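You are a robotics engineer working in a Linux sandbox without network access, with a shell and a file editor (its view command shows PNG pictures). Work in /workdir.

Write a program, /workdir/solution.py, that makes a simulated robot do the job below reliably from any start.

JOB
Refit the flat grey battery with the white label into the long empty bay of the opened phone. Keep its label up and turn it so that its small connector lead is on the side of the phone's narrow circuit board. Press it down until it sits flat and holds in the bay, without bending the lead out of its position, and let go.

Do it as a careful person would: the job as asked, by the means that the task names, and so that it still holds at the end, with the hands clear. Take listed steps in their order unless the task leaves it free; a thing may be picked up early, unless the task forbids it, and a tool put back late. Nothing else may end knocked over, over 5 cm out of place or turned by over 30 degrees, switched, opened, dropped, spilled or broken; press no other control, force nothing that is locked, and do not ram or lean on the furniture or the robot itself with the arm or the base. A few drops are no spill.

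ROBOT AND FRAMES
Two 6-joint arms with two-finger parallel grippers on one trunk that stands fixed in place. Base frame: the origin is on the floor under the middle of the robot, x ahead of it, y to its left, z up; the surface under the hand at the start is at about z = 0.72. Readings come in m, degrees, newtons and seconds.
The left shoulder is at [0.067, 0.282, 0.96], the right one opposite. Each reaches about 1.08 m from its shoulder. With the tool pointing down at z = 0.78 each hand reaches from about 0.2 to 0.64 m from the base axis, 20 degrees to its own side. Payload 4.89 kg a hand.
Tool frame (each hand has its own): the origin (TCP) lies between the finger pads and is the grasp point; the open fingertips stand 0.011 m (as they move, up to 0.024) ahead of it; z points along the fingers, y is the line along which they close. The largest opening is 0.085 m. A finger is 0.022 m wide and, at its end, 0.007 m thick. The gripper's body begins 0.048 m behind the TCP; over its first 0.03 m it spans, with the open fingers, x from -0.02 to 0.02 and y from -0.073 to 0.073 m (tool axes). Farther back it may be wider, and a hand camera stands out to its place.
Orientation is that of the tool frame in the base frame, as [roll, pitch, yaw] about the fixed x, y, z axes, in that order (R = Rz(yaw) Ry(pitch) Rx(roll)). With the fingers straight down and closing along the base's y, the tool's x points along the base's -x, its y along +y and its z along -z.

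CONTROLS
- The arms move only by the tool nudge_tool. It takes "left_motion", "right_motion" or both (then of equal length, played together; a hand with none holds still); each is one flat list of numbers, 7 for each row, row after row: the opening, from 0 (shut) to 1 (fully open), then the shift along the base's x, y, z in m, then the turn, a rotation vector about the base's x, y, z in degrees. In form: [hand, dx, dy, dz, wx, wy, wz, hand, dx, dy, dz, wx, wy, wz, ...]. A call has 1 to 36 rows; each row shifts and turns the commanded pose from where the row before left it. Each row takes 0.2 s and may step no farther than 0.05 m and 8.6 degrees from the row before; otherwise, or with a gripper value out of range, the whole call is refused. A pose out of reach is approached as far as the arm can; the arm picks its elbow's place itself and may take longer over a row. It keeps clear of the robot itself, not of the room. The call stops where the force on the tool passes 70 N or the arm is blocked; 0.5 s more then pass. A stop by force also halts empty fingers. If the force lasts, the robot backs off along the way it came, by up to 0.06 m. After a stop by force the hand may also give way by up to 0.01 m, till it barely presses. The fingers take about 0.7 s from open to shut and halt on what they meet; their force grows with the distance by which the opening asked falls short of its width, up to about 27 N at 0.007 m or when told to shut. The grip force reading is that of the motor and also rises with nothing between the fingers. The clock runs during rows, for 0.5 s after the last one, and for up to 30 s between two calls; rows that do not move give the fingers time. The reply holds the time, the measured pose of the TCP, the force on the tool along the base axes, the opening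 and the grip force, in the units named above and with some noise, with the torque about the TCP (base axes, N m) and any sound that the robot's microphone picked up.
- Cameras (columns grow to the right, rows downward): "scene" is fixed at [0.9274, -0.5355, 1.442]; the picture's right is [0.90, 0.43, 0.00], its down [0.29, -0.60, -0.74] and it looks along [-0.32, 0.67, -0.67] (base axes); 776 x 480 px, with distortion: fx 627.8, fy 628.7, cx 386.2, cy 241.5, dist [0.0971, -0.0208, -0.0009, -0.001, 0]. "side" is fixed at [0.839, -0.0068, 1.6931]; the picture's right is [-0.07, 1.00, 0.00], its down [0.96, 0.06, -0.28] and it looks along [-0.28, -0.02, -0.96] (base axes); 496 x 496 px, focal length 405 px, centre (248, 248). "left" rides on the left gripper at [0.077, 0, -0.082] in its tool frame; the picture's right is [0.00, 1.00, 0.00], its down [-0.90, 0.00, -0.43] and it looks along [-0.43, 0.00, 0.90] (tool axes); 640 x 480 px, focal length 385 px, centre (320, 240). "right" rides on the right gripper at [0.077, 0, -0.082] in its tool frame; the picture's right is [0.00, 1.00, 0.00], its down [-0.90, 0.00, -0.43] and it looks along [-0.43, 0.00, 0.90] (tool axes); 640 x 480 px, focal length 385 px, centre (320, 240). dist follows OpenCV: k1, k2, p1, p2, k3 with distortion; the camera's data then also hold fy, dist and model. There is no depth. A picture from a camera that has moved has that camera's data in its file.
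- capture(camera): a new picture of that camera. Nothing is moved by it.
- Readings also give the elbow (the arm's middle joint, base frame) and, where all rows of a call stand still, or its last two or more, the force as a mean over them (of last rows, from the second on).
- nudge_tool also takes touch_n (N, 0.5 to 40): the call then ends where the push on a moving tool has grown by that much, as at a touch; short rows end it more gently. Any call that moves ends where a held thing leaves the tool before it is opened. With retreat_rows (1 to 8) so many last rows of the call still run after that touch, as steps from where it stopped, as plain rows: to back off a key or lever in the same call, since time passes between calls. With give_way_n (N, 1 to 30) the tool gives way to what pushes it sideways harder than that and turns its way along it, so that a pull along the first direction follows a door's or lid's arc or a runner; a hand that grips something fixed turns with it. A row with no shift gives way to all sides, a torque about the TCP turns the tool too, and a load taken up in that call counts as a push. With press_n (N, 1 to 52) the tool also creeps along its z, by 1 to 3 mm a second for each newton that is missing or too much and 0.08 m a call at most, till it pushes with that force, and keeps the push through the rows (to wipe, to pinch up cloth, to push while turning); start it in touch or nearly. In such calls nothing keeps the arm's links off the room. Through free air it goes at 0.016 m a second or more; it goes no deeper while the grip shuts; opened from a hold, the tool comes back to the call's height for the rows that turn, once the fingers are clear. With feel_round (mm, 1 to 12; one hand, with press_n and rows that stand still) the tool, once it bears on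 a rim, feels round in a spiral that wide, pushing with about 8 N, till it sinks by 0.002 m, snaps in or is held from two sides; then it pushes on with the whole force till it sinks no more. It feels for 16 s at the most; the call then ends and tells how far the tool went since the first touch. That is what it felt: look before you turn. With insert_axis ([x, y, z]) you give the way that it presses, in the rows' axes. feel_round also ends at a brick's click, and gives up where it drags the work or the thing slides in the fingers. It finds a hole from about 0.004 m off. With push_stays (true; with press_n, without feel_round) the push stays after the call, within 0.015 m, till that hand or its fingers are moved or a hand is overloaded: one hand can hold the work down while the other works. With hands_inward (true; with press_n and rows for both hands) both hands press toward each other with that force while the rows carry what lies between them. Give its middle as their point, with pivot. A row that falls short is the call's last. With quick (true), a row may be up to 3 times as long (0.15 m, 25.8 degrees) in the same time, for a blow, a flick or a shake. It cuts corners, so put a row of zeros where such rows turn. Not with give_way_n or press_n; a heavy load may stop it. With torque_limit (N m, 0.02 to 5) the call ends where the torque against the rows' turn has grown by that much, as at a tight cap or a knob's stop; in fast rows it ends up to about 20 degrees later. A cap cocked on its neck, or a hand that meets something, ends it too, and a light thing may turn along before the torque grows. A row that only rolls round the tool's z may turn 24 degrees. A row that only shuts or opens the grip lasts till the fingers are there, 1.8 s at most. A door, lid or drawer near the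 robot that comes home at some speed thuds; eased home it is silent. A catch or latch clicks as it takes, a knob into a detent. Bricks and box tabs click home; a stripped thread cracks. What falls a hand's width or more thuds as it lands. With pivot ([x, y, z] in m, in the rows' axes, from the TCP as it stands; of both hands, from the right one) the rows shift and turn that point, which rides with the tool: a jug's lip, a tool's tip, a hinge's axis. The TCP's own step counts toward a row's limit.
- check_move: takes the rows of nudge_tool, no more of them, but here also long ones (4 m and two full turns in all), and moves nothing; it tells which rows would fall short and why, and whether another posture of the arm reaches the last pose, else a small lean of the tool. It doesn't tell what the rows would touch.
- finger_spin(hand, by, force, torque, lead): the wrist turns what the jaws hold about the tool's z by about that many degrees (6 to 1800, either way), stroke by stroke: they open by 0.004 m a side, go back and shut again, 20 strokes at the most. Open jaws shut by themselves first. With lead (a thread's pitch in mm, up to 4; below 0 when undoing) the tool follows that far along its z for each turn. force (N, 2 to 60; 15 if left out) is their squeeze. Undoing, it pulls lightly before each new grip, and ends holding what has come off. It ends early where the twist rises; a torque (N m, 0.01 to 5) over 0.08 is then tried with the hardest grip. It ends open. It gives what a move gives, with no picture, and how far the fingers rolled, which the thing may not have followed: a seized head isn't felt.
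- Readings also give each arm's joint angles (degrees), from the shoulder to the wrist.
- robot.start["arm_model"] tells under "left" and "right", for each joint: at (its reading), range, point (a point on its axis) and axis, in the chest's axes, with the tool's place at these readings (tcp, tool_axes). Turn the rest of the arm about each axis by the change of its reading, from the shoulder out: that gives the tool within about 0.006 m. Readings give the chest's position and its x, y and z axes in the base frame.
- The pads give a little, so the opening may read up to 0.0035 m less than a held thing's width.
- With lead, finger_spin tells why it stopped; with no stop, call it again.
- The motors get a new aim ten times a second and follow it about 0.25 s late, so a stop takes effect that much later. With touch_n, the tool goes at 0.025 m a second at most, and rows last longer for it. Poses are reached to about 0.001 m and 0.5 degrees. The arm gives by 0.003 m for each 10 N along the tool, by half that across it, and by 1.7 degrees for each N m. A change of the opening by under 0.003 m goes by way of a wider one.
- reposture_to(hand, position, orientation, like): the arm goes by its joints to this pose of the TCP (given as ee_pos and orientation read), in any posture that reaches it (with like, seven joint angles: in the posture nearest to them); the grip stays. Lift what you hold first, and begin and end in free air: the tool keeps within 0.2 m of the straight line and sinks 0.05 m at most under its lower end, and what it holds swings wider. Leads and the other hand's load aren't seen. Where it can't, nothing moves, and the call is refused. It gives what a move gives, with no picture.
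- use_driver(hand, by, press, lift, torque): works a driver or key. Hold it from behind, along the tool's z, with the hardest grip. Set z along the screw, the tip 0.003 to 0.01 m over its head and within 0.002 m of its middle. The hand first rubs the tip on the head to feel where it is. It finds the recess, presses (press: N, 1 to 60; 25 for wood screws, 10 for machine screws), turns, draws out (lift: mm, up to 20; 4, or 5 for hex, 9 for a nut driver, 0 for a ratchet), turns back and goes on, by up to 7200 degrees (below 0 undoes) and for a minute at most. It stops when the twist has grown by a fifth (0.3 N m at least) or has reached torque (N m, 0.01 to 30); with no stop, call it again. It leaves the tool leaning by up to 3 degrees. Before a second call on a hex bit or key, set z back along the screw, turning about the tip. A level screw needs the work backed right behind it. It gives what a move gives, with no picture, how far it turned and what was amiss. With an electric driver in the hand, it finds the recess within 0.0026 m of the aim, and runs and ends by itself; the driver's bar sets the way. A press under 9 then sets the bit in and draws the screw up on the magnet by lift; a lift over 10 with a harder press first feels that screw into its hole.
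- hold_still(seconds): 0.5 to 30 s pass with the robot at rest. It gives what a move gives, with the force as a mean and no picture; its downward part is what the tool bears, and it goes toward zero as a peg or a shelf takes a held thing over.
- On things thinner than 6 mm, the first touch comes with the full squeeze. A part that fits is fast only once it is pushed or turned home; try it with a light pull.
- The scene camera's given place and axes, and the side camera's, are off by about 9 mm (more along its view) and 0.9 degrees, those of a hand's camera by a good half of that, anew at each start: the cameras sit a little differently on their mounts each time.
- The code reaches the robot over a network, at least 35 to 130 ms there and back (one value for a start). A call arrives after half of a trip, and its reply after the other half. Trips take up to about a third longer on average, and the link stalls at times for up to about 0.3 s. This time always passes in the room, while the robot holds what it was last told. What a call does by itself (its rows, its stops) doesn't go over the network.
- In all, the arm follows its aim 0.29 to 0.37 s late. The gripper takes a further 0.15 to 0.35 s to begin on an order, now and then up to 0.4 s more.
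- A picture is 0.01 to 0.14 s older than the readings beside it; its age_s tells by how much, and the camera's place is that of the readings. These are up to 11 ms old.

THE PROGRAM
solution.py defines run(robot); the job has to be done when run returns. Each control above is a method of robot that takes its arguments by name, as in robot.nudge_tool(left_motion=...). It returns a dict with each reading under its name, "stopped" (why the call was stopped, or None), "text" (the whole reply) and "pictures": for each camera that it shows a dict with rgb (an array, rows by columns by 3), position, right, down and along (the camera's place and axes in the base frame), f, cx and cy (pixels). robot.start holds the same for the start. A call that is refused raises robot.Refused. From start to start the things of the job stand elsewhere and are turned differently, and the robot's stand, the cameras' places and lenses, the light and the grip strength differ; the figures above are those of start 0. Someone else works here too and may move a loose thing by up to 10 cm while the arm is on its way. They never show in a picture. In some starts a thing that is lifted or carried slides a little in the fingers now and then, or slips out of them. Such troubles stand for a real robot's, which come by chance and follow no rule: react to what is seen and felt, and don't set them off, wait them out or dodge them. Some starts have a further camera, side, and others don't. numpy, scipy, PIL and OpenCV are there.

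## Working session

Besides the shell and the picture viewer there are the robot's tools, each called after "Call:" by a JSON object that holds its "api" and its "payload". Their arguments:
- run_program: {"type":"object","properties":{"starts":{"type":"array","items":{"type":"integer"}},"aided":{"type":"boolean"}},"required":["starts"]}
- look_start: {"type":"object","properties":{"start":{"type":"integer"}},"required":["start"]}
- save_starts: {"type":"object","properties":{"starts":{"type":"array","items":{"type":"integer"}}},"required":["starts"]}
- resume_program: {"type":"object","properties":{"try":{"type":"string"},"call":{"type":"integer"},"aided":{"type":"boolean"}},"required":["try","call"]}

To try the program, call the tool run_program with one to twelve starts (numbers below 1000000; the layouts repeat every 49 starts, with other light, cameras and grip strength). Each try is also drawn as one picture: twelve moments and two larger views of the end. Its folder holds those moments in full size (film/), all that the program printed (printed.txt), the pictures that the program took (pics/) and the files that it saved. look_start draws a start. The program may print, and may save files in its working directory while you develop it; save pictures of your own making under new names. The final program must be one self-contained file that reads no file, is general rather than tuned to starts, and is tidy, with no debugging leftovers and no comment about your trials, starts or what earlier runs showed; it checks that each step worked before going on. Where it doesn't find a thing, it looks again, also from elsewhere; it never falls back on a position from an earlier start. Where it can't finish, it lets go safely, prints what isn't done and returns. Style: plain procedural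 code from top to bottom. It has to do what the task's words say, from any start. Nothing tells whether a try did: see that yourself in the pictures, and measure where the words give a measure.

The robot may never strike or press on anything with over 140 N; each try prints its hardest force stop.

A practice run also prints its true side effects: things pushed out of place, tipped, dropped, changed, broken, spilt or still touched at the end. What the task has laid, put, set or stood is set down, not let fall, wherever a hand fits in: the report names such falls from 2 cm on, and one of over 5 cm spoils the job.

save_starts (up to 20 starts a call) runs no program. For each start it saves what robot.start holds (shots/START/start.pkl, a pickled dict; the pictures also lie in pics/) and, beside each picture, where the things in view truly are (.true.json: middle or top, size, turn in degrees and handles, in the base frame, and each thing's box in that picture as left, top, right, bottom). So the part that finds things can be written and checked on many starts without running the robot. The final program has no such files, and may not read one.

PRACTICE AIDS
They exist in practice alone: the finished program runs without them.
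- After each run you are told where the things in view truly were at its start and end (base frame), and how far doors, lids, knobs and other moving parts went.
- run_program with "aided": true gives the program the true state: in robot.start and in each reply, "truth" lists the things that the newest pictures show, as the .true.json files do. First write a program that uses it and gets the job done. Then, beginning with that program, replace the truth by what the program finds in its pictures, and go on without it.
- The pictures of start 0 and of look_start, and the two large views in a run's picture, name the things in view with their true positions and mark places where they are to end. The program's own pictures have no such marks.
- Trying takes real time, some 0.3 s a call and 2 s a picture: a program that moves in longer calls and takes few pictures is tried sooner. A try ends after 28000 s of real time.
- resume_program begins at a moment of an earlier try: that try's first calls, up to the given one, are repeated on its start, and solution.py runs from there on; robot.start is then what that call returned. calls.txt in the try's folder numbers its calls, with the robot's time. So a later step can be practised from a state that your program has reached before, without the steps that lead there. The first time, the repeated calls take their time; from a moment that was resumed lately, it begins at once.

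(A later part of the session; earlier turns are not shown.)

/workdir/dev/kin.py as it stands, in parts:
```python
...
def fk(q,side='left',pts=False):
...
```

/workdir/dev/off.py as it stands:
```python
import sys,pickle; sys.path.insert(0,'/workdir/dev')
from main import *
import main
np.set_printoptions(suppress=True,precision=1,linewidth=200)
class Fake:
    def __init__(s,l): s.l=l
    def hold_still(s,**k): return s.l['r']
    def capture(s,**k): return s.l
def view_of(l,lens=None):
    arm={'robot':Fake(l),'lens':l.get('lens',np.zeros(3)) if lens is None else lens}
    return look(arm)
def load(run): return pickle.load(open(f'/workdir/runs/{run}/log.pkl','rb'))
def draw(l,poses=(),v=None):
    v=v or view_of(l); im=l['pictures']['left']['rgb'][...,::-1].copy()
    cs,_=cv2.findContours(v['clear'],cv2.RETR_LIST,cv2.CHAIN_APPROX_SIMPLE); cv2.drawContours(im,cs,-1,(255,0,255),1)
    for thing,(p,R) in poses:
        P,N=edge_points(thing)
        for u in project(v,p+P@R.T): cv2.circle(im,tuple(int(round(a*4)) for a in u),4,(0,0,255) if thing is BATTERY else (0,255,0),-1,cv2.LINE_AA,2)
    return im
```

```bash
cd /workdir; sed -n '22,$p' runs/022_start1/trace.txt | cut -c1-170; sed -n '22,45p' runs/022_start38/trace.txt | cut -c1-170
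```

```text
   SLIDE at [715.2 -25.9 712. ] way [-14.9   1.9   0. ] twist 0.0
 35.5 d [ 14.7   0.8 -38. ]  -> [714.1 -26.1 764.8] [-0.1, 180.0] F [-0.5, -1.1, 0.2] o 0.0002  
 40.4 d [  0.   0. -26.] {'touch_n': 2.5} -> [715.1 -25.3 747.2] [-0.1, 180.0] F [0.5, 0.2, 0.7] o 0.0002 stopped in row 21 (left hand): TOUCH b 
 43.5 d [-15.    1.9   0. ] {'press_n': 3.5} -> [699.9 -23.4 747.6] [0.1, 180.0] F [0.6, 0.5, 2.8] o 0.0002  
 44.6 d [ 0.  0. 15.]  -> [699.3 -23.3 760.8] [0.1, 180.0] F [0.0, 0.8, -0.2] o 0.0002  
 45.7 d [ 1.  -2.8 43.4]  -> [700.6 -26.  805.6] [0.1, 180.0] F [-0.5, 0.5, 0.1] o 0.0002  
   #4 B 0.94/0.47 [701.1 -26.4 712.2] yaw -89.4 sl 0.7 err [ 5.1  2.6 -7.8] 0.6 (0.2s)
 51.1 d [  0.6  -3.3 -12.5]  -> [699.5 -30.1 792.2] [26.1, -89.3] F [0.4, -0.4, 0.2] o 0.0561  
   #5 B 1.00/0.33 [694.  -22.2 715.2] yaw -89.6 sl 0.1 err [-2.   6.8 -4.8] 0.4 (0.2s)
   lens [-2.9 -0.5 -8.6]
 53.7 d [ -2.6  -2.  -29.2]  -> [697.2 -31.7 762.3] [26.1, -89.4] F [0.2, -0.1, -0.4] o 0.0561  
   #6 B 0.99/0.23 [696.8 -29.1 719.8] yaw -89.6 sl 0.3 err [ 0.8 -0.1 -0.2] 0.4 (0.2s)
 56.2 d [-0.5 -0.3 -9.7]  -> [696.7 -32.3 751.8] [25.7, -89.8] F [-1.1, 0.1, -0.1] o 0.0561  
 59.9 d [  0.   0. -16.] {'touch_n': 2.5} -> [698.  -31.5 742.6] [25.7, -89.8] F [-1.4, 0.1, 0.7] o 0.0563 stopped in row 15 (left hand): TOUCH b 
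 60.8 d [0.  0.  1.2]  -> [698.2 -32.3 743.9] [25.7, -89.8] F [-0.5, -0.2, 0.2] o 0.056  
 62.9 d [0. 0. 0.]  -> [698.1 -32.5 744.4] [25.6, -89.8] F [-0.3, 0.7, 0.0] o 0.0469  
 64.0 d [ 0.  0. 15.]  -> [697.2 -31.4 760. ] [25.6, -89.8] F [0.3, 0.0, -0.7] o 0.0469  
   #7 B 0.77/0.28 [697.6 -27.8 735.4] yaw -89.5 sl 0.1 err [0.6 0.2 0.4] -0.5 (0.2s)
 69.4 d [-3.6  6.  -0.4]  -> [695.2 -25.4 758.5] [25.6, 176.7] F [0.3, -0.1, 0.2] o 0.0469  
 72.7 d [241.4  -0.    0.9]  -> [937.2 -25.6 761.1] [25.6, 176.8] F [-0.3, 0.6, 0.1] o 0.0469  
 73.9 d [39.4  0.2 -1.7]  -> [970.9 -25.1 759. ] [25.8, 176.8] F [0.2, -0.5, -1.0] o 0.0469  
   #8 B 0.97/0.31 [975.7 -25.  734.8] yaw 177.2 sl 0.2 err [ 1.7  0.  -0.2] 0.2 (0.2s)
   #8 P 0.72/0.37 [966.7 -16.5 719. ] yaw 177.2 sl 0.5 err [ 1.7  0.5 -1. ] 0.2 (0.3s)
   misfit [4.8 3.6] -0.05 deg, worst 4.80, dz 15.9, slant 0.6
 76.7 d [-5.  -3.4 -3.3]  -> [966.6 -28.3 756.8] [26.0, 176.8] F [-1.0, 0.4, -0.1] o 0.0469  
 78.0 d [-0.6 -0.2 -4.4] {'touch_n': 2.5} -> [964.9 -28.1 750.8] [25.9, 176.8] F [0.2, 0.1, -0.4] o 0.0469  
   #9 B 0.95/0.44 [969.4 -28.1 726.1] yaw 177.2 sl 0.1 err [ 1.4 -0.1 -0.9] 0.2 (0.2s)
   #9 P 0.85/0.25 [966.3 -16.6 718.9] yaw 177.1 sl 0.2 err [ 1.3  0.4 -1.1] 0.1 (0.3s)
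   misfit [-1.   0.3] -0.04 deg, worst 1.03, dz 7.2, slant 0.3
 80.7 d [ 1.  -0.4  5.4]  -> [965.6 -28.9 755.9] [25.9, 176.8] F [-0.5, 0.0, 0.0] o 0.0469  
 81.8 d [ 0.3  0.5 -3.5] {'touch_n': 2.5} -> [965.6 -28.8 752.7] [25.9, 176.3] F [-0.3, 1.8, -0.6] o 0.0469  
   #10 B 0.95/0.40 [970.3 -29.  727.7] yaw 176.7 sl 0.1 err [ 1.3 -0.  -0.3] -0.3 (0.2s)
   #10 P 0.83/0.24 [966.5 -16.8 719. ] yaw 177.1 sl 0.2 err [ 1.5  0.2 -1. ] 0.1 (0.3s)
   misfit [-0.3 -0.4] 0.42 deg, worst 0.86, dz 8.7, slant 0.3
 84.9 d [0. 0. 0.]  -> [965.6 -28.8 752.9] [25.9, 176.3] F [0.1, -0.3, -0.7] o 0.0539  
 86.0 d [ 0.  0. 15.]  -> [965.8 -28.7 767.6] [25.9, 176.3] F [0.4, 0.3, 0.6] o 0.0539  
   tilt 26
 88.9 d [6.  0.  3.1]  -> [970.2 -27.  770.3] [26.0, 177.2] F [0.2, 0.4, 0.7] o 0.0561  
   #11 B 0.99/0.30 [969.8 -29.  722.2] yaw 176.6 sl 0.4 err [ 0.8  0.  -0.8] -0.4 (0.2s)
   #11 P 0.88/0.37 [966.2 -17.  719.6] yaw 177.1 sl 0.5 err [ 1.2  0.  -0.4] 0.1 (0.3s)
   misfit [-0.5 -0.2] 0.53 deg, worst 0.75, dz 2.6, slant 0.3
 92.5 d [-1.1 -1.8 -7.7]  -> [969.1 -29.  763.4] [26.1, 177.2] F [1.0, -0.3, -0.8] o 0.0  
 96.4 d [  0.   0. -18.] {'touch_n': 2.5} -> [968.8 -28.5 752.5] [26.1, 177.2] F [-0.7, -0.2, 1.1] o 0.0 stopped in row 16 (left hand): TOUCH b 
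100.5 d [  0.   0. -25.] {'touch_n': 20} -> [969.7 -28.9 751.3] [26.5, 177.3] F [-0.3, 0.7, 2.7] o 0.0 stopped in row 17 (left hand): TOUCH b ['heard: snap']
101.4 d [0. 0. 5.]  -> [968.1 -28.6 754.7] [26.5, 177.3] F [-0.4, 0.1, -0.1] o 0.0  
103.3 d [  0.   0. -12.] {'touch_n': 2.5} -> [968.8 -28.9 751.2] [26.5, 177.3] F [-0.6, -0.2, 2.2] o 0.0 stopped in row 7 (left hand): TOUCH by 
104.5 d [ 0.  0. 15.]  -> [969.  -29.1 765.7] [26.5, 177.3] F [-1.1, -0.1, -0.5] o 0.0  
106.8 d [1.8 0.1 5. ]  -> [970.  -28.5 771.1] [26.6, 177.3] F [-0.7, -0.3, -0.6] o 0.0558  
   #12 B 0.98/0.29 [971.  -29.2 721.1] yaw 176.6 sl 0.4 err [ 1.  -0.2  0.1] -0.4 (0.2s)
   #12 P 0.87/0.45 [967.4 -17.5 719.4] yaw 177.1 sl 0.4 err [ 1.4  0.5 -0.6] 0.1 (0.3s)
   misfit [-0.6  0. ] 0.51 deg, worst 0.78, dz 1.6, slant 0.1
110.7 d [ 0.  0. 60.]  -> [970.7 -27.6 831.1] [26.6, 177.3] F [-0.8, 0.4, -0.1] o 0.0558  
113.6 d [-250.7   47.6   88.9]  -> [721.1  18.6 918.6] [9.9, 179.9] F [0.0, -0.1, -0.3] o 0.0558  
Done: the battery sits in the bay.
 39.0 d [ 10.8  -2.3 -11.7]  -> [714.9  63.3 794.3] [21.8, -90.3] F [-0.8, 0.8, -0.4] o 0.0565  
   #4 B 1.00/0.23 [719.8  64.8 729.3] yaw -90.1 sl 0.3 err [ 5.8 -3.2  9.3] -0.1 (0.2s)
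   lens [ 5.7 -4.   9.1]
 41.7 d [ -0.8   4.1 -31.8]  -> [713.7  67.  761. ] [22.2, -90.3] F [0.7, -0.7, 0.5] o 0.0565  
   #5 B 0.78/0.28 [713.7  68.8 720.2] yaw -90.2 sl 0.4 err [-0.3  0.8  0.2] -0.2 (0.2s)
 44.1 d [ 0.2  0.5 -8.4]  -> [714.3  68.3 752.7] [22.2, -89.8] F [0.8, 0.0, -0.5] o 0.0565  
 48.0 d [  0.   0. -16.] {'touch_n': 2.5} -> [714.4  68.4 742.5] [22.2, -89.7] F [-0.3, -0.5, 1.0] o 0.0565 stopped in row 16 (left hand): TOUCH b 
 48.9 d [0.  0.  1.2]  -> [714.2  68.3 743.8] [22.2, -89.8] F [0.2, -0.1, 0.7] o 0.0565  
 50.3 d [0. 0. 0.]  -> [714.   68.2 744.3] [21.9, -89.6] F [-0.2, -0.5, 1.0] o 0.0465  
 51.5 d [ 0.  0. 15.]  -> [714.2  68.2 758.7] [21.9, -89.6] F [0.1, -0.3, 0.3] o 0.0465  
   #6 B 0.86/0.21 [714.3  68.9 734.4] yaw -90.3 sl 0.4 err [0.3 0.9 0.4] 0.7 (0.2s)
 56.6 d [-0.7 -2.3  0.5]  -> [713.4  65.3 758.6] [22.0, -172.4] F [-0.2, -0.2, -1.2] o 0.0465  
 59.4 d [197.6   0.5   0.7]  -> [910.4  66.  759.4] [21.9, -172.4] F [-0.4, -0.4, -0.1] o 0.0465  
 60.9 d [ 40.6 -42.2  -0.1]  -> [951.5  24.2 759.7] [22.1, -171.8] F [0.5, -0.8, -0.2] o 0.0465  
   #7 B 0.93/0.38 [952.9  25.3 735.3] yaw -172.5 sl 0.4 err [0.9 1.3 0.3] 0.5 (0.2s)
   #7 P 0.77/0.22 [945.7  39.8 720.2] yaw -172.9 sl 0.3 err [0.7 0.8 0.2] 0.1 (0.3s)
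   misfit [ 0.7 -3.7] -0.45 deg, worst 4.15, dz 15.0, slant 0.2
 63.6 d [-1.1  3.6 -3.1]  -> [950.9  27.2 756. ] [22.1, -172.3] F [-0.8, -0.1, -0.7] o 0.0465  
 64.8 d [-0.2  0.8 -3.7] {'touch_n': 2.5} -> [950.   27.7 752.1] [22.1, -172.3] F [-0.4, -0.2, -0.3] o 0.0465  
   #8 B 0.91/0.20 [950.9  28.3 727.6] yaw -172.9 sl 0.2 err [ 0.9  0.3 -0.4] 0.1 (0.2s)
   #8 P 0.80/0.33 [946.   39.8 719.5] yaw -172.8 sl 0.2 err [ 1.   0.8 -0.5] 0.2 (0.3s)
   misfit [-1.3 -0.5] 0.08 deg, worst 1.37, dz 8.1, slant 0.2
 67.5 d [1.3 0.6 4.2]  -> [951.8  29.1 756.5] [22.1, -172.3] F [-0.4, 0.2, -0.8] o 0.0465  
 68.8 d [-0.6 -0.8 -4.2] {'touch_n': 2.5} -> [951.3  27.9 752.8] [22.1, -172.3] F [-0.9, 0.0, -1.5] o 0.0465  
```

```bash
cd /workdir; sed -n '12,22p' runs/022_start1/trace.txt | cut -c1-170; sed -n '12,22p' runs/022_start38/trace.txt | cut -c1-170
```

```text
   tilt 0
 15.5 d [ 104.6  -45.8 -115.4]  -> [824.1 -24.8 806.7] [0.2, -180.0] F [0.2, 0.7, 0.6] o 0.0002  
   #2 B 0.81/0.52 [825.  -27.2 711.7] yaw -89.7 sl 0.3 err [ 5.   2.8 -8.3] 0.3 (0.2s)
   SLIDE at [825.  -25.5 711.7] way [-124.7    1.1    0. ] twist 0.0
 18.1 d [  1.   -0.7 -40.4]  -> [824.3 -26.4 766.1] [-0.1, 180.0] F [-0.5, -0.7, 0.0] o 0.0002  
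 22.8 d [  0.   0. -26.] {'touch_n': 2.5} -> [825.2 -26.4 747.5] [-0.1, 180.0] F [0.1, 0.4, 0.4] o 0.0002 stopped in row 20 (left hand): TOUCH b 
 30.7 d [-124.7    1.1    0. ] {'press_n': 3.5} -> [700.  -26.2 747.2] [0.0, 180.0] F [1.5, 0.6, 4.0] o 0.0002  
 31.8 d [ 0.  0. 15.]  -> [699.6 -26.8 760.9] [-0.1, 180.0] F [-0.7, 0.6, 0.6] o 0.0002  
 32.9 d [ 0.7  0.7 43.3]  -> [700.9 -26.2 803.7] [0.0, 180.0] F [-0.1, 0.4, -0.4] o 0.0002  
   #3 B 0.95/0.44 [715.2 -28.  712. ] yaw -89.4 sl 0.6 err [ 4.2  3.  -8. ] 0.6 (0.2s)
   SLIDE at [715.2 -25.9 712. ] way [-14.9   1.9   0. ] twist 0.0
   tilt 0
 15.4 d [  98.6   45.1 -116.7]  -> [818.   66.3 802.3] [-0.2, 179.9] F [-0.7, -0.6, -0.9] o 0.0  
   #2 B 0.88/0.24 [820.2  65.  729.5] yaw -89.6 sl 0.3 err [ 0.2 -5.   9.5] 0.4 (0.2s)
   SLIDE at [820.2  66.6 729.5] way [-117.     0.8   -0. ] twist 0.0
 18.0 d [  2.2   0.1 -35.8]  -> [819.8  66.4 766.6] [0.0, -179.7] F [-0.4, 0.2, 0.0] o 0.0  
 23.2 d [  0.   0. -26.] {'touch_n': 2.5} -> [820.   66.5 747.3] [-0.1, -179.7] F [0.5, 0.2, 0.5] o 0.0 stopped in row 23 (left hand): TOUCH b 
 31.2 d [-117.1    0.9    0. ] {'press_n': 3.5} -> [701.1  65.9 747.2] [0.0, 179.8] F [1.6, -0.2, 3.7] o 0.0  
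 32.4 d [ 0.  0. 15.]  -> [700.7  66.7 760.3] [-0.1, 179.8] F [0.5, -0.4, 0.2] o 0.0  
 33.6 d [ 2.5 -0.9 43.9]  -> [702.9  64.4 804.6] [0.2, -179.7] F [0.9, 0.0, 0.7] o 0.0  
   #3 B 0.97/0.64 [713.7  63.2 729.9] yaw -90.0 sl 0.3 err [-0.3 -4.8  9.9] -0.0 (0.2s)
 39.0 d [ 10.8  -2.3 -11.7]  -> [714.9  63.3 794.3] [21.8, -90.3] F [-0.8, 0.8, -0.4] o 0.0565  
```

Call:
{"api": "resume_program", "payload": {"try": "014_start1", "call": 2, "aided": true}}

```text
start 1: the program ran to its end; ended at 222 s after 188 calls; force stops 0; side effects: none; picture: runs/023_start1/film.png
truly, at the start (base frame, m): opened phone middle [0.965, -0.017, 0.723], turned 177.0 degrees; navy curtain middle [0.674, -0.432, 1.033], its own corners [[0.654, -0.6, 0.153], [0.684, -0.259, 0.154], [0.687, -0.255, 1.91], [0.669, -0.6, 1.91]], 2% lying open; alcohol bottle cap middle [0.45, -0.15, 0.822], turned 90.0 degrees; plastic spudger middle [0.55, 0.25, 0.723], turned 90.0 degrees; glass screen guard middle [0.702, 0.221, 0.72], turned 142.0 degrees; repair book cover middle [0.695, 0.388, 0.734], turned to -0.0 degrees (shut 0.0, open 180.0); lamp lower arm middle [0.889, 0.258, 0.942], turned to -0.0 degrees (shut -15.0, open 35.0); repair book middle [0.695, 0.388, 0.727], turned 86.0 degrees; sealed cleaner tin middle [0.779, 0.123, 0.788], turned 83.0 degrees; white wiping rag middle [0.793, 0.263, 0.724], its own corners [[0.793, 0.164, 0.721], [0.729, 0.256, 0.721], [0.796, 0.357, 0.721], [0.731, 0.271, 0.723]], 58% lying open; alcohol bottle middle [0.45, -0.15, 0.766], turned 90.0 degrees; toothpick pot cap middle [0.809, -0.176, 0.784], turned 90.0 degrees; phone display middle [0.827, 0.117, 0.792], turned 173.0 degrees; lamp swivel middle [0.868,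 0.288, 0.767], turned to -0.0 degrees (shut -70.0, open 70.0); toothpick middle [0.8, -0.179, 0.753], turned 90.0 degrees; toothpick pot middle [0.809, -0.176, 0.752], turned 90.0 degrees
truly, at the end (base frame, m): opened phone middle [0.966, -0.017, 0.723], turned 177.0 degrees; sealed cleaner tin middle [0.779, 0.123, 0.788], turned 83.0 degrees; phone display middle [0.827, 0.117, 0.792], turned 173.0 degrees; navy curtain middle [0.674, -0.433, 1.033], its own corners [[0.654, -0.603, 0.153], [0.686, -0.262, 0.154], [0.687, -0.255, 1.91], [0.669, -0.6, 1.91]], 2% lying open; alcohol bottle cap middle [0.45, -0.15, 0.822], turned 90.0 degrees; toothpick pot cap middle [0.809, -0.176, 0.784], turned 90.0 degrees; teal precision screwdriver middle [0.55, 0.056, 0.728], turned 90.0 degrees; driver swivel cap middle [0.55, -0.013, 0.726], turned to 0.0 degrees (shut 0.0, open 360.0); tiny screw middle [0.899, 0.005, 0.725], turned 177.0 degrees; camera bracket middle [0.9, 0.012, 0.725], turned 177.0 degrees; tiny screw middle [0.901, 0.02, 0.725], turned 177.0 degrees; antenna plate middle [0.898, -0.016, 0.725], turned 177.0 degrees; rear camera module middle [0.903, 0.012, 0.723], turned 177.0 degrees; board screw middle [0.892, -0.038, 0.724], turned 177.0 degrees; toothpick middle [0.8, -0.179, 0.753], turned 90.0 degrees; board screw middle [0.903, -0.041, 0.724], turned 177.0 degrees
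truly, parts that move: repair book cover turns from 0 (shut) to 180 (open) degrees: -0 at the start, -0 to -0 on the way, -0 at the end; lamp lower arm turns from -15 (shut) to 35 (open) degrees: -0 at the start, -0 to -0 on the way, -0 at the end; lamp swivel turns from -70 (shut) to 70 (open) degrees: -0 at the start, -0 to -0 on the way, -0 at the end; parts case handle turns from 0 (shut) to 178 (open) degrees: -0 at the start, -0 to -0 on the way, -0 at the end; parts case latch turns from 0 (shut) to 80 (open) degrees: 0 at the start, 0 to 0 on the way, 0 at the end; parts case lid turns from 0 (shut) to 100 (open) degrees: -0 at the start, -0 to -0 on the way, -0 at the end; driver swivel cap turns from 0 (shut) to 360 (open) degrees: 0 at the start, 0 to 0 on the way, 0 at the end; phone battery lead turns from 0 (shut) to 95 (open) degrees: -0 at the start, -0 to -0 on the way, -0 at the end
Setback: the battery slipped out of the fingers
Setback: the battery slipped out of the fingers
Setback: the battery slipped out of the fingers
Done: the battery sits in the bay.
```

```bash
cd /workdir; grep -v "misfit\|tilt \|lane\|spot" runs/023_start1/trace.txt | sed -n '22,$p' | cut -c1-150
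```

```text
 48.6 d [  0.   0. -16.] {'touch_n': 2.5} -> [704.9 -33.8 742.7] [26.4, -89.7] F [-0.9, 0.1, -0.3] o 0.0561 stopped in row 14 (left hand): TOUCH b 
 49.5 d [0.  0.  1.2]  -> [705.5 -34.3 743.6] [26.4, -89.7] F [0.4, -0.1, 0.3] o 0.0561  
 51.6 d [0. 0. 0.]  -> [704.9 -34.2 744.3] [26.4, -89.7] F [0.3, 0.7, 2.6] o 0.0469  
 52.8 d [ 0.  0. 15.]  -> [704.9 -34.4 758.3] [26.4, -89.7] F [0.5, 0.5, -0.3] o 0.0469  
   #6 B 0.81/0.24 [705.2 -29.8 734. ] yaw -89.3 sl 0.2 err [ 0.2  0.2 -0. ] -0.3 (0.2s)
 56.6 d [-4.5  8.8  1.1]  -> [702.4 -29.7 759. ] [26.3, -132.1] F [-0.1, 0.4, -0.5] o 0.0389 stopped in row 9 (left hand): the held thing left the too
Setback: the battery slipped out of the fingers
 58.0 d [0. 0. 0.]  -> [702.4 -29.6 758.4] [26.3, -132.1] F [-0.7, 0.3, -0.6] o 0.0566  
 60.1 d [ 0.  0. 60.]  -> [702.  -30.3 819.1] [26.3, -132.1] F [-0.2, 0.8, 0.4] o 0.0566  
 62.8 d [-72.   50.3 140.9]  -> [629.3  21.4 960.2] [0.0, -179.9] F [-0.5, 0.4, -0.8] o 0.0566  
 64.3 d [0. 0. 0.]  -> [629.3  21.3 960.4] [0.0, -179.8] F [0.4, -0.1, 0.2] o 0.0855  
   #7 B 0.98/0.57 [709.1 -30.3 720.4] yaw -125.7 sl 1.7 err [ 0.1 -0.3  0.4] 0.3 (1.4s)
 68.3 d [ 90.7  -1.3 -40.3]  -> [721.2  18.3 919.4] [14.5, -179.8] F [-0.4, -1.2, -0.6] o 0.0855  
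   #8 B 0.96/0.53 [709.9 -30.5 720.5] yaw -125.8 sl 1.4 err [ 0.9 -0.5  0.5] 0.2 (1.3s)
   #8 P 0.78/0.21 [969.6 -17.3 716. ] yaw 177.1 sl 0.2 err [ 4.6 -0.3 -4. ] 0.1 (1.6s)
 75.3 d [ -10.9  -48.7 -115.2]  -> [710.7 -29.7 803.9] [0.4, 179.8] F [1.7, 0.2, -0.1] o 0.0003  
   #9 B 1.00/0.37 [709.7 -29.9 719.9] yaw -126.1 sl 0.4 err [ 0.7  0.1 -0.1] -0.1 (0.2s)
 79.5 d [ -2.8  -2.8 -11.1]  -> [706.5 -31.9 793.2] [26.2, -125.9] F [0.6, 0.2, -0.7] o 0.056  
   #10 B 0.99/0.25 [709.7 -30.1 720.2] yaw -126.2 sl 0.3 err [ 0.7 -0.1  0.2] -0.2 (0.2s)
   lens [-3.1 -0.5 -8.9]
 82.1 d [  1.6  -0.7 -30.2]  -> [708.1 -34.  762.4] [25.8, -126.3] F [-1.3, -0.8, -0.8] o 0.056  
   #11 B 0.99/0.23 [710.  -29.9 720.4] yaw -126.2 sl 0.2 err [1.  0.1 0.4] -0.2 (0.2s)
 84.5 d [ 0.3  1.7 -9.7]  -> [707.9 -31.4 754. ] [26.2, -126.4] F [-0.6, -0.1, 0.2] o 0.056  
 88.2 d [  0.   0. -16.] {'touch_n': 2.5} -> [709.3 -31.4 742.8] [26.2, -126.4] F [-0.5, -0.1, 0.4] o 0.056 stopped in row 15 (left hand): TOUCH b 
 89.1 d [0.  0.  1.2]  -> [709.2 -31.6 743.5] [26.2, -126.4] F [-1.1, -0.5, 0.6] o 0.056  
 91.3 d [0. 0. 0.]  -> [709.2 -31.8 744.2] [26.2, -126.4] F [0.6, 0.7, 3.3] o 0.0467  
 92.4 d [ 0.  0. 15.]  -> [709.3 -32.3 758.3] [26.2, -126.4] F [0.9, -0.3, -0.5] o 0.0467  
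   #12 B 1.00/0.23 [710.7 -30.8 734. ] yaw -126.2 sl 0.2 err [ 0.7  0.2 -0. ] -0.2 (0.2s)
 96.6 d [-1.9  3.5  0.9]  -> [706.6 -27.6 760.2] [26.0, 177.2] F [0.4, 0.0, -0.2] o 0.0467  
 98.1 d [225.2  -1.   -1. ]  -> [760.5 -28.7 760. ] [25.8, 177.3] F [0.6, 0.7, -0.3] o 0.0392 stopped in row 5 (left hand): the held thing left the to
Setback: the battery slipped out of the fingers
 99.4 d [0. 0. 0.]  -> [760.2 -28.7 760.1] [25.8, 177.3] F [-0.1, -0.3, 0.5] o 0.0561  
101.5 d [ 0.  0. 60.]  -> [760.  -28.6 819.1] [25.8, 177.3] F [-0.1, 0.1, 0.0] o 0.0561  
103.4 d [-130.    48.6  140.9]  -> [628.8  20.  960.7] [0.3, 179.8] F [-0.3, 0.0, -1.1] o 0.0561  
104.8 d [0. 0. 0.]  -> [629.   20.1 960.9] [-0.1, 179.8] F [-0.3, 0.0, 1.2] o 0.0852  
   #13 B 0.93/0.55 [742.1 -27.4 723.6] yaw 176.9 sl 1.2 err [-1.9  0.6  3.6] -0.1 (1.3s)
108.6 d [ 91.   -0.1 -41. ]  -> [720.3  19.5 920.2] [14.7, -179.7] F [-0.1, 0.2, 0.8] o 0.0852  
   #14 B 0.95/0.56 [744.8 -28.5 720.5] yaw 177.1 sl 0.9 err [ 0.8 -0.5  0.5] 0.1 (1.4s)
   #14 P 0.77/0.31 [970.1 -17.5 715.4] yaw 177.1 sl 0.4 err [ 5.1 -0.5 -4.6] 0.1 (1.6s)
116.4 d [  24.6  -47.9 -115.9]  -> [744.1 -26.9 802.6] [0.1, 180.0] F [-0.9, 0.3, -1.0] o 0.0  
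   #15 B 1.00/0.00 [744.9 -28.2 720.9] yaw 177.1 sl 1.1 err [ 0.9 -0.2  0.9] 0.1 (0.2s)
119.6 d [-2.  -1.1 -9.9]  -> [743.7 -28.6 794.9] [25.9, 176.7] F [0.3, 0.3, 0.3] o 0.0565  
   #16 B 1.00/0.26 [745.3 -28.1 720. ] yaw 177.0 sl 0.3 err [ 1.3 -0.1 -0. ] -0.0 (0.2s)
   lens [-4.4  0.8 -7.4]
122.2 d [  0.5  -0.7 -32.2]  -> [744.  -29.6 762.4] [26.0, 177.2] F [-0.1, 0.1, 0.8] o 0.0565  
   #17 B 1.00/0.22 [747.1 -29.6 720. ] yaw 177.0 sl 0.2 err [ 3.1 -1.6  0. ] -0.0 (0.2s)
124.6 d [ 0.2 -0.  -9.7]  -> [744.  -29.1 752.8] [26.0, 176.7] F [0.2, -1.1, 0.1] o 0.0565  
127.9 d [  0.   0. -16.] {'touch_n': 2.5} -> [743.9 -29.4 742.7] [26.0, 176.8] F [-0.4, -0.4, 0.6] o 0.0565 stopped in row 13 (left hand): TOUCH b 
128.8 d [0.  0.  1.2]  -> [743.9 -29.3 743.5] [26.0, 176.7] F [0.1, 0.6, -0.7] o 0.0565  
130.7 d [0. 0. 0.]  -> [743.7 -29.3 744. ] [26.0, 176.8] F [-0.6, 0.3, 2.8] o 0.0468  
131.8 d [ 0.  0. 15.]  -> [744.3 -30.1 759.2] [26.0, 176.7] F [-0.1, -0.5, -0.7] o 0.0468  
   #18 B 0.83/0.27 [747.9 -31.5 734.8] yaw 176.9 sl 0.3 err [ 2.9 -1.5 -0.2] -0.1 (0.2s)
134.4 d [-3.6  2.2 -0.4]  -> [741.6 -27.9 759.2] [26.0, 177.2] F [0.4, 0.4, 0.0] o 0.0468  
136.3 d [189.   -0.   -0.2]  -> [834.6 -29.1 761.2] [26.0, 176.9] F [-0.5, -0.8, 1.6] o 0.0394 stopped in row 7 (left hand): the held thing left the t
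Setback: the battery slipped out of the fingers
137.8 d [0. 0. 0.]  -> [834.1 -28.1 759.5] [25.8, 177.0] F [-0.2, -0.7, 1.0] o 0.0559  
139.8 d [ 0.  0. 60.]  -> [834.7 -29.  818.4] [25.8, 177.0] F [0.0, -0.7, -0.2] o 0.0559  
142.1 d [-204.7   49.   141.6]  -> [629.2  18.4 960.6] [0.2, -179.9] F [0.3, -0.1, 0.0] o 0.0559  
143.6 d [0. 0. 0.]  -> [629.1  18.4 960.8] [0.1, -179.9] F [-0.2, -0.2, -0.1] o 0.0853  
   #19 B 0.85/0.52 [822.5 -22.7 719.9] yaw 178.0 sl 0.1  (1.4s)
147.5 d [ 90.9   1.7 -40.8]  -> [720.6  20.2 919.5] [14.6, -179.9] F [1.1, -0.2, -1.1] o 0.0853  
   #20 B 0.87/0.30 [823.3 -23.1 720.6] yaw 178.0 sl 1.0 err [ 1.3 -1.1  0.6] -0.0 (1.4s)
   #20 P 0.75/0.24 [971.9 -18.8 715.1] yaw 177.0 sl 0.2 err [ 6.9 -1.8 -4.9] 0.0 (1.6s)
154.8 d [ 103.1  -43.1 -115.3]  -> [822.8 -22.8 805.3] [0.3, -179.9] F [0.4, -0.4, -0.5] o 0.0  
   #21 B 0.99/0.33 [824.1 -23.2 718.7] yaw 178.3 sl 1.9 err [ 2.1 -1.2 -1.3] 0.3 (0.2s)
158.0 d [ -1.5  -0.5 -12.4]  -> [822.  -21.3 792. ] [25.8, 178.1] F [0.0, -0.1, 0.4] o 0.0565  
   #22 B 0.91/0.20 [824.6 -23.2 719.7] yaw 178.1 sl 0.2 err [ 2.6 -1.2 -0.3] 0.1 (0.3s)
   lens [-4.7 -0.4 -9.4]
160.6 d [ -2.5  -2.  -29.1]  -> [819.9 -24.4 762.7] [26.1, 178.3] F [-0.7, 0.3, -0.8] o 0.0565  
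   #23 B 0.91/0.18 [822.7 -23.2 720. ] yaw 178.1 sl 0.3 err [ 0.7 -1.2 -0. ] 0.1 (0.2s)
163.0 d [ -0.    1.3 -10. ]  -> [820.1 -22.8 752.8] [25.9, 177.8] F [0.2, -0.1, 0.6] o 0.0565  
166.5 d [  0.   0. -16.] {'touch_n': 2.5} -> [819.5 -22.2 742.4] [25.9, 177.8] F [0.4, -0.5, 0.8] o 0.0565 stopped in row 14 (left hand): TOUCH b 
167.4 d [0.  0.  1.2]  -> [819.5 -22.2 743.4] [25.9, 177.8] F [-0.7, -0.2, 0.6] o 0.0565  
169.3 d [0. 0. 0.]  -> [819.2 -22.2 744.3] [26.0, 177.8] F [-0.1, -0.1, 2.9] o 0.0466  
170.6 d [ 0.  0. 15.]  -> [819.  -22.3 758. ] [26.0, 177.8] F [0.8, -0.4, -0.8] o 0.0466  
   #24 B 0.91/0.31 [822.1 -23.9 734.6] yaw 178.0 sl 0.1 err [ 0.1 -1.9  0.6] 0.0 (0.2s)
173.0 d [-3.  -6.7  0.7]  -> [815.9 -29.1 759.3] [26.0, 176.8] F [0.4, -0.4, -0.6] o 0.0466  
174.9 d [117.1   0.3   0. ]  -> [932.7 -28.6 761.1] [25.9, 176.8] F [-0.7, -0.1, -1.0] o 0.0466  
176.2 d [40.3 -0.2 -1.8]  -> [969.4 -27.8 759.2] [26.0, 176.8] F [-0.4, -0.9, -0.6] o 0.0466  
   #25 B 0.95/0.27 [973.  -29.7 734.5] yaw 177.0 sl 0.2 err [ 1.  -1.7 -0.5] -0.0 (0.2s)
   #25 P 0.83/0.23 [966.  -18.7 719.7] yaw 177.1 sl 0.1 err [ 1.  -1.7 -0.3] 0.1 (0.3s)
178.9 d [-2.8 -0.8 -2.6]  -> [966.2 -28.7 755.5] [26.0, 176.8] F [-0.3, -0.1, -0.4] o 0.0466  
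180.0 d [ 0.4  0.1 -3.2] {'touch_n': 2.5} -> [967.1 -29.6 752.7] [26.0, 177.3] F [0.0, 0.5, 0.1] o 0.0466  
   #26 B 0.97/0.36 [970.8 -31.  728.1] yaw 177.5 sl 0.2 err [ 0.8 -1.   0.1] 0.5 (0.2s)
   #26 P 0.83/0.32 [965.9 -18.2 719.9] yaw 177.1 sl 0.2 err [ 0.9 -1.2 -0.1] 0.1 (0.3s)
182.8 d [-0.7  1.   4. ]  -> [966.7 -28.2 756. ] [26.0, 176.8] F [1.0, -0.2, -0.9] o 0.0466  
183.9 d [-0.2 -0.3 -3.7] {'touch_n': 2.5} -> [967.3 -28.8 752.8] [26.0, 176.8] F [-0.2, 0.5, -0.1] o 0.0466  
   #27 B 0.97/0.29 [970.6 -30.4 728.5] yaw 176.9 sl 0.1 err [ 0.6 -1.4  0.5] -0.1 (0.2s)
   #27 P 0.84/0.30 [966.  -18.3 719.8] yaw 177.1 sl 0.2 err [ 1.  -1.3 -0.2] 0.1 (0.3s)
187.0 d [0. 0. 0.]  -> [967.3 -28.8 752.8] [26.0, 176.8] F [0.2, 0.6, 0.4] o 0.0542  
188.1 d [ 0.  0. 15.]  -> [967.  -28.9 768.8] [26.0, 176.8] F [-0.4, -0.5, 0.5] o 0.0542  
190.7 d [ 4.2 -1.3  1.9]  -> [969.4 -28.5 770.3] [26.0, 176.9] F [-0.3, -0.4, -0.1] o 0.0563  
   #28 B 0.99/0.30 [969.2 -30.3 722.9] yaw 177.0 sl 0.4 err [ 0.2 -1.3 -0.1] -0.0 (0.2s)
   #28 P 0.85/0.35 [966.  -18.7 720.1] yaw 177.2 sl 0.4 err [ 1.  -1.7  0.1] 0.2 (0.3s)
194.4 d [-0.9 -1.8 -7.7]  -> [968.4 -30.8 762.3] [26.1, 176.9] F [0.2, -0.1, -0.1] o 0.0001  
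197.9 d [  0.   0. -18.] {'touch_n': 2.5} -> [968.2 -30.2 752.5] [26.1, 176.9] F [0.7, -0.6, 1.7] o 0.0001 stopped in row 15 (left hand): TOUCH b 
201.9 d [  0.   0. -25.] {'touch_n': 20} -> [968.8 -30.5 751.1] [26.5, 177.0] F [-1.2, 1.5, 2.6] o 0.0001 stopped in row 17 (left hand): TOUCH b ['hea
202.9 d [0. 0. 5.]  -> [967.2 -30.4 754.8] [26.6, 177.0] F [0.3, 0.0, -0.1] o 0.0001  
204.7 d [  0.   0. -12.] {'touch_n': 2.5} -> [968.1 -30.  751.3] [26.5, 177.0] F [-0.9, -0.2, 0.3] o 0.0001 stopped in row 6 (left hand): TOUCH by 
205.9 d [ 0.  0. 15.]  -> [968.4 -30.3 766.2] [26.6, 177.0] F [-0.4, 0.1, -0.9] o 0.0001  
207.6 d [28.8 31.6  0.4]  -> [974.4 -20.7 766.7] [26.5, 177.0] F [0.6, 0.3, -0.7] o 0.0001  
212.0 d [  0.   0. -20.] {'touch_n': 2.5} -> [973.2 -22.7 751.3] [26.5, 177.0] F [-0.2, -0.4, 0.7] o 0.0001 stopped in row 19 (left hand): TOUCH b 
213.1 d [ 0.  0. 15.]  -> [973.9 -22.  766.2] [26.5, 177.0] F [-0.4, 0.0, 0.4] o 0.0001  
214.8 d [-3.7 -8.3  4.5]  -> [969.5 -30.3 771.5] [26.5, 177.0] F [0.7, 0.0, 0.2] o 0.0571  
   #29 B 1.00/0.42 [969.7 -30.9 721.7] yaw 176.9 sl 0.3 err [ 0.7 -1.9  0.7] -0.1 (0.2s)
   #29 P 0.87/0.37 [966.1 -19.1 720. ] yaw 177.1 sl 0.4 err [ 0.1 -2.1  0. ] 0.1 (0.3s)
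218.6 d [ 0.  0. 60.]  -> [969.2 -30.1 830.3] [26.5, 177.0] F [-0.2, -0.3, 0.7] o 0.0571  
221.6 d [-249.2   50.1   89.7]  -> [719.7  19.5 920.5] [9.7, 180.0] F [-0.9, -0.4, 0.0] o 0.0571  
Done: the battery sits in the bay.
```

View /workdir/runs/023_start1/film.png

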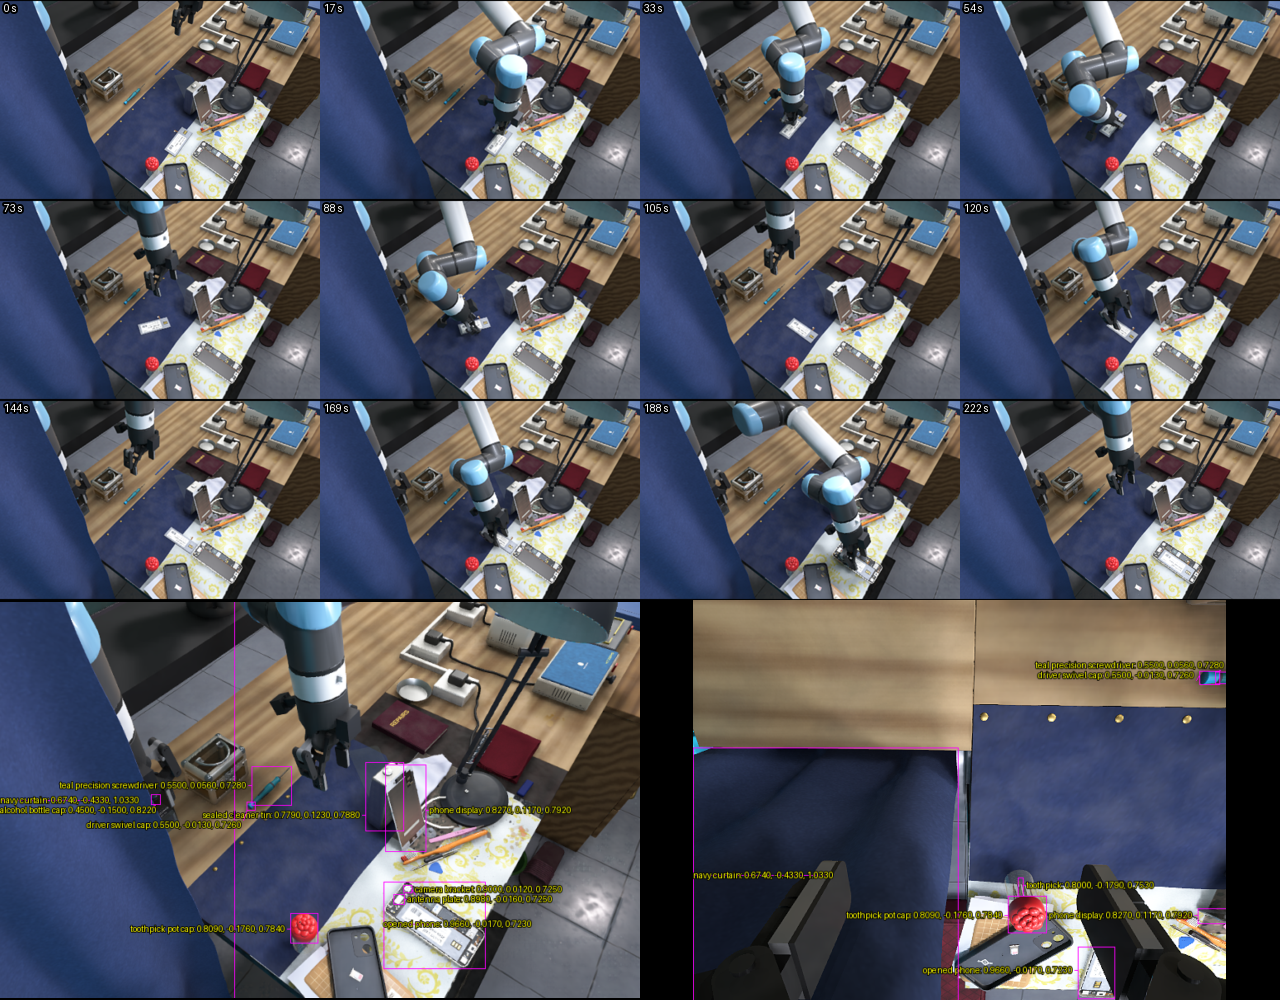

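```bash
cd /workdir/dev; cat kin.py; ls ../runs/023_start1/film | head -20; python - <<'EOF'
import sys; sys.path.insert(0,'/workdir/dev')
from off import *
L=load('023_start1')
for i in (4,6,7,10,12):
    r=L[i]['r']; print(i,r['left_ee_pos'],r['left_orientation'],r['left_joint angles'],r['left_elbow'],[t.get('corners') or t.get('own_corners') for t in L[i]['truth'] if 'curtain' in t['name']])
print([t for l in L for t in l['truth'] if 'curtain' in t['name']][:1])
EOF
```

```text
import numpy as np, pickle
from scipy.spatial.transform import Rotation as Rot
from scipy.optimize import least_squares
S=pickle.load(open('/workdir/shots/0/start.pkl','rb'))
CH=np.array([0,0,0.96])
def fk(q,side='left',pts=False):
    m=S['arm_model'][side]
    R=np.eye(3); t=np.zeros(3); P=[]
    for a,a0,p,ax in zip(q,m['at'],m['point'],m['axis']):
        p=np.array(p); ax=np.array(ax)
        P.append(R@p+t+CH)
        if not ax.any(): continue
        r=Rot.from_rotvec(ax/np.linalg.norm(ax)*np.radians(a-a0)).as_matrix()
        t=t+R@(p-r@p); R=R@r
    T=R@np.array(m['tcp'])+t+CH; A=R@np.array(m['tool_axes']).T
    return (T,A,P) if pts else (T,A)
def ik(p,R,q0,side='left',lim=True):
    m=S['arm_model'][side]; idx=[0,1,3,4,5,6]
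    rg=np.array(m['range'])[idx]
    if not lim: rg[5]=[-400,400]
    def f(x):
        q=np.zeros(7); q[idx]=x
        T,A=fk(q,side)
        return np.r_[T-p,0.3*Rot.from_matrix(A@R.T).as_rotvec()]
    s=least_squares(f,np.clip(np.array(q0)[idx],rg[:,0]+.1,rg[:,1]-.1),bounds=(rg[:,0],rg[:,1]))
    q=np.zeros(7); q[idx]=s.x
    return q,np.linalg.norm(s.fun)
def tool(head,tilt,far=False):
    # fingers lean toward heading by tilt; camera behind unless far
    R=Rot.from_euler('z',head,degrees=True).as_matrix()@Rot.from_euler('y',-tilt,degrees=True).as_matrix()
    return R@(np.diag([1,-1,-1.]) if far else np.diag([-1,1,-1.]))
00_0s.png
01_17s.png
02_33s.png
03_54s.png
04_73s.png
05_88s.png
06_105s.png
07_120s.png
08_144s.png
09_169s.png
10_188s.png
11_222s.png
4 [0.7086, -0.0303, 0.792] [-179.7, 26.1, -88.6] [31.6, 62.2, 0.0, 46.1, 93.7, 111.8, 125.7] [0.3746, 0.2171, 1.1562] [[[0.658, -0.284, 1.033], [0.655, -0.606, 0.529], [0.666, -0.609, 1.702], [0.687, -0.255, 1.91]]]
6 [0.7049, -0.0343, 0.7582] [180.0, 26.4, -89.7] [32.0, 64.5, 0.0, 46.8, 96.4, 112.1, 125.2] [0.3823, 0.2127, 1.1425] [[[0.658, -0.284, 1.033], [0.655, -0.606, 0.529], [0.666, -0.609, 1.702], [0.687, -0.255, 1.91]]]
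7 [0.6293, 0.0213, 0.9603] [179.8, 0.0, -179.8] [24.0, 29.8, 0.0, 79.0, 108.7, 90.1, 24.1] [0.2509, 0.3266, 1.3312] [[[0.658, -0.284, 1.033], [0.655, -0.606, 0.529], [0.666, -0.609, 1.702], [0.687, -0.255, 1.91]]]
10 [0.7065, -0.0317, 0.7929] [-179.8, 26.1, -126.0] [33.0, 54.3, 0.0, 66.5, 122.4, 116.1, 86.5] [0.3442, 0.2272, 1.2065] [[[0.658, -0.284, 1.033], [0.655, -0.606, 0.529], [0.666, -0.609, 1.702], [0.687, -0.255, 1.91]]]
12 [0.7093, -0.0322, 0.7583] [-179.7, 26.2, -126.4] [32.9, 57.2, 0.0, 66.6, 125.9, 116.1, 85.9] [0.3543, 0.218, 1.1919] [[[0.658, -0.284, 1.033], [0.655, -0.606, 0.529], [0.666, -0.609, 1.702], [0.687, -0.255, 1.91]]]
[{'name': 'navy curtain', 'centre': [0.674, -0.432, 1.033], 'corners': [[0.658, -0.284, 1.033], [0.655, -0.606, 0.529], [0.666, -0.609, 1.702], [0.687, -0.255, 1.91]], 'top_z': 1.91, 'own_corners': [[0.654, -0.6, 0.153], [0.684, -0.259, 0.154], [0.687, -0.255, 1.91], [0.669, -0.6, 1.91]], 'lies_open': 0.02}]
```

View /workdir/runs/023_start1/film/03_54s.png

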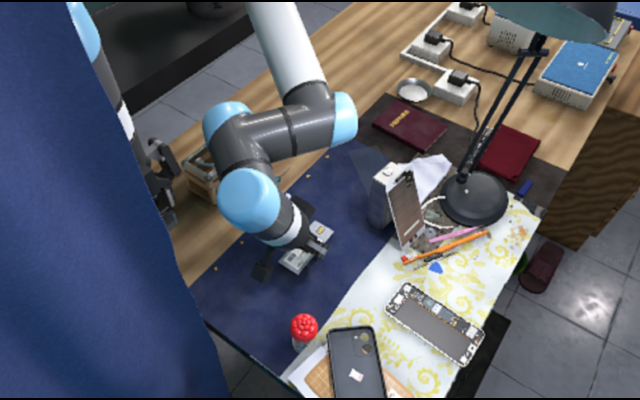

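```bash
cd /workdir/dev; python - <<'EOF'
import sys; sys.path.insert(0,'/workdir/dev')
from off import *
import kin
L=load('023_start1')
np.set_printoptions(precision=3)
for i in (4,6): print(np.array(kin.fk(L[i]['r']['left_joint angles'],pts=True)[2]))
prev=None
for i,l in enumerate(L):
    c=[t['own_corners'][:2] for t in l['truth'] if 'curtain' in t['name']]
    if c and c!=prev: print(i,l['r']['time_s'],c); prev=c
print(L[0]['r']['right_ee_pos'],L[-1]['r']['right_ee_pos'])
EOF
```

```text
[[ 0.06   0.42   0.96 ]
 [-0.012  0.302  0.96 ]
 [-0.012  0.302  0.96 ]
 [ 0.377  0.217  1.158]
 [ 0.694  0.022  1.035]
 [ 0.627 -0.086  1.035]
 [ 0.709 -0.093  0.92 ]]
[[ 0.06   0.42   0.96 ]
 [-0.013  0.303  0.96 ]
 [-0.013  0.303  0.96 ]
 [ 0.382  0.211  1.143]
 [ 0.691  0.017  1.   ]
 [ 0.624 -0.09   1.   ]
 [ 0.706 -0.097  0.885]]
0 6.8 [[[0.654, -0.6, 0.153], [0.684, -0.259, 0.154]]]
13 105.9 [[[0.654, -0.603, 0.153], [0.686, -0.262, 0.154]]]
[0.6042, -0.2552, 0.9835] [0.6043, -0.2552, 0.9833]
```

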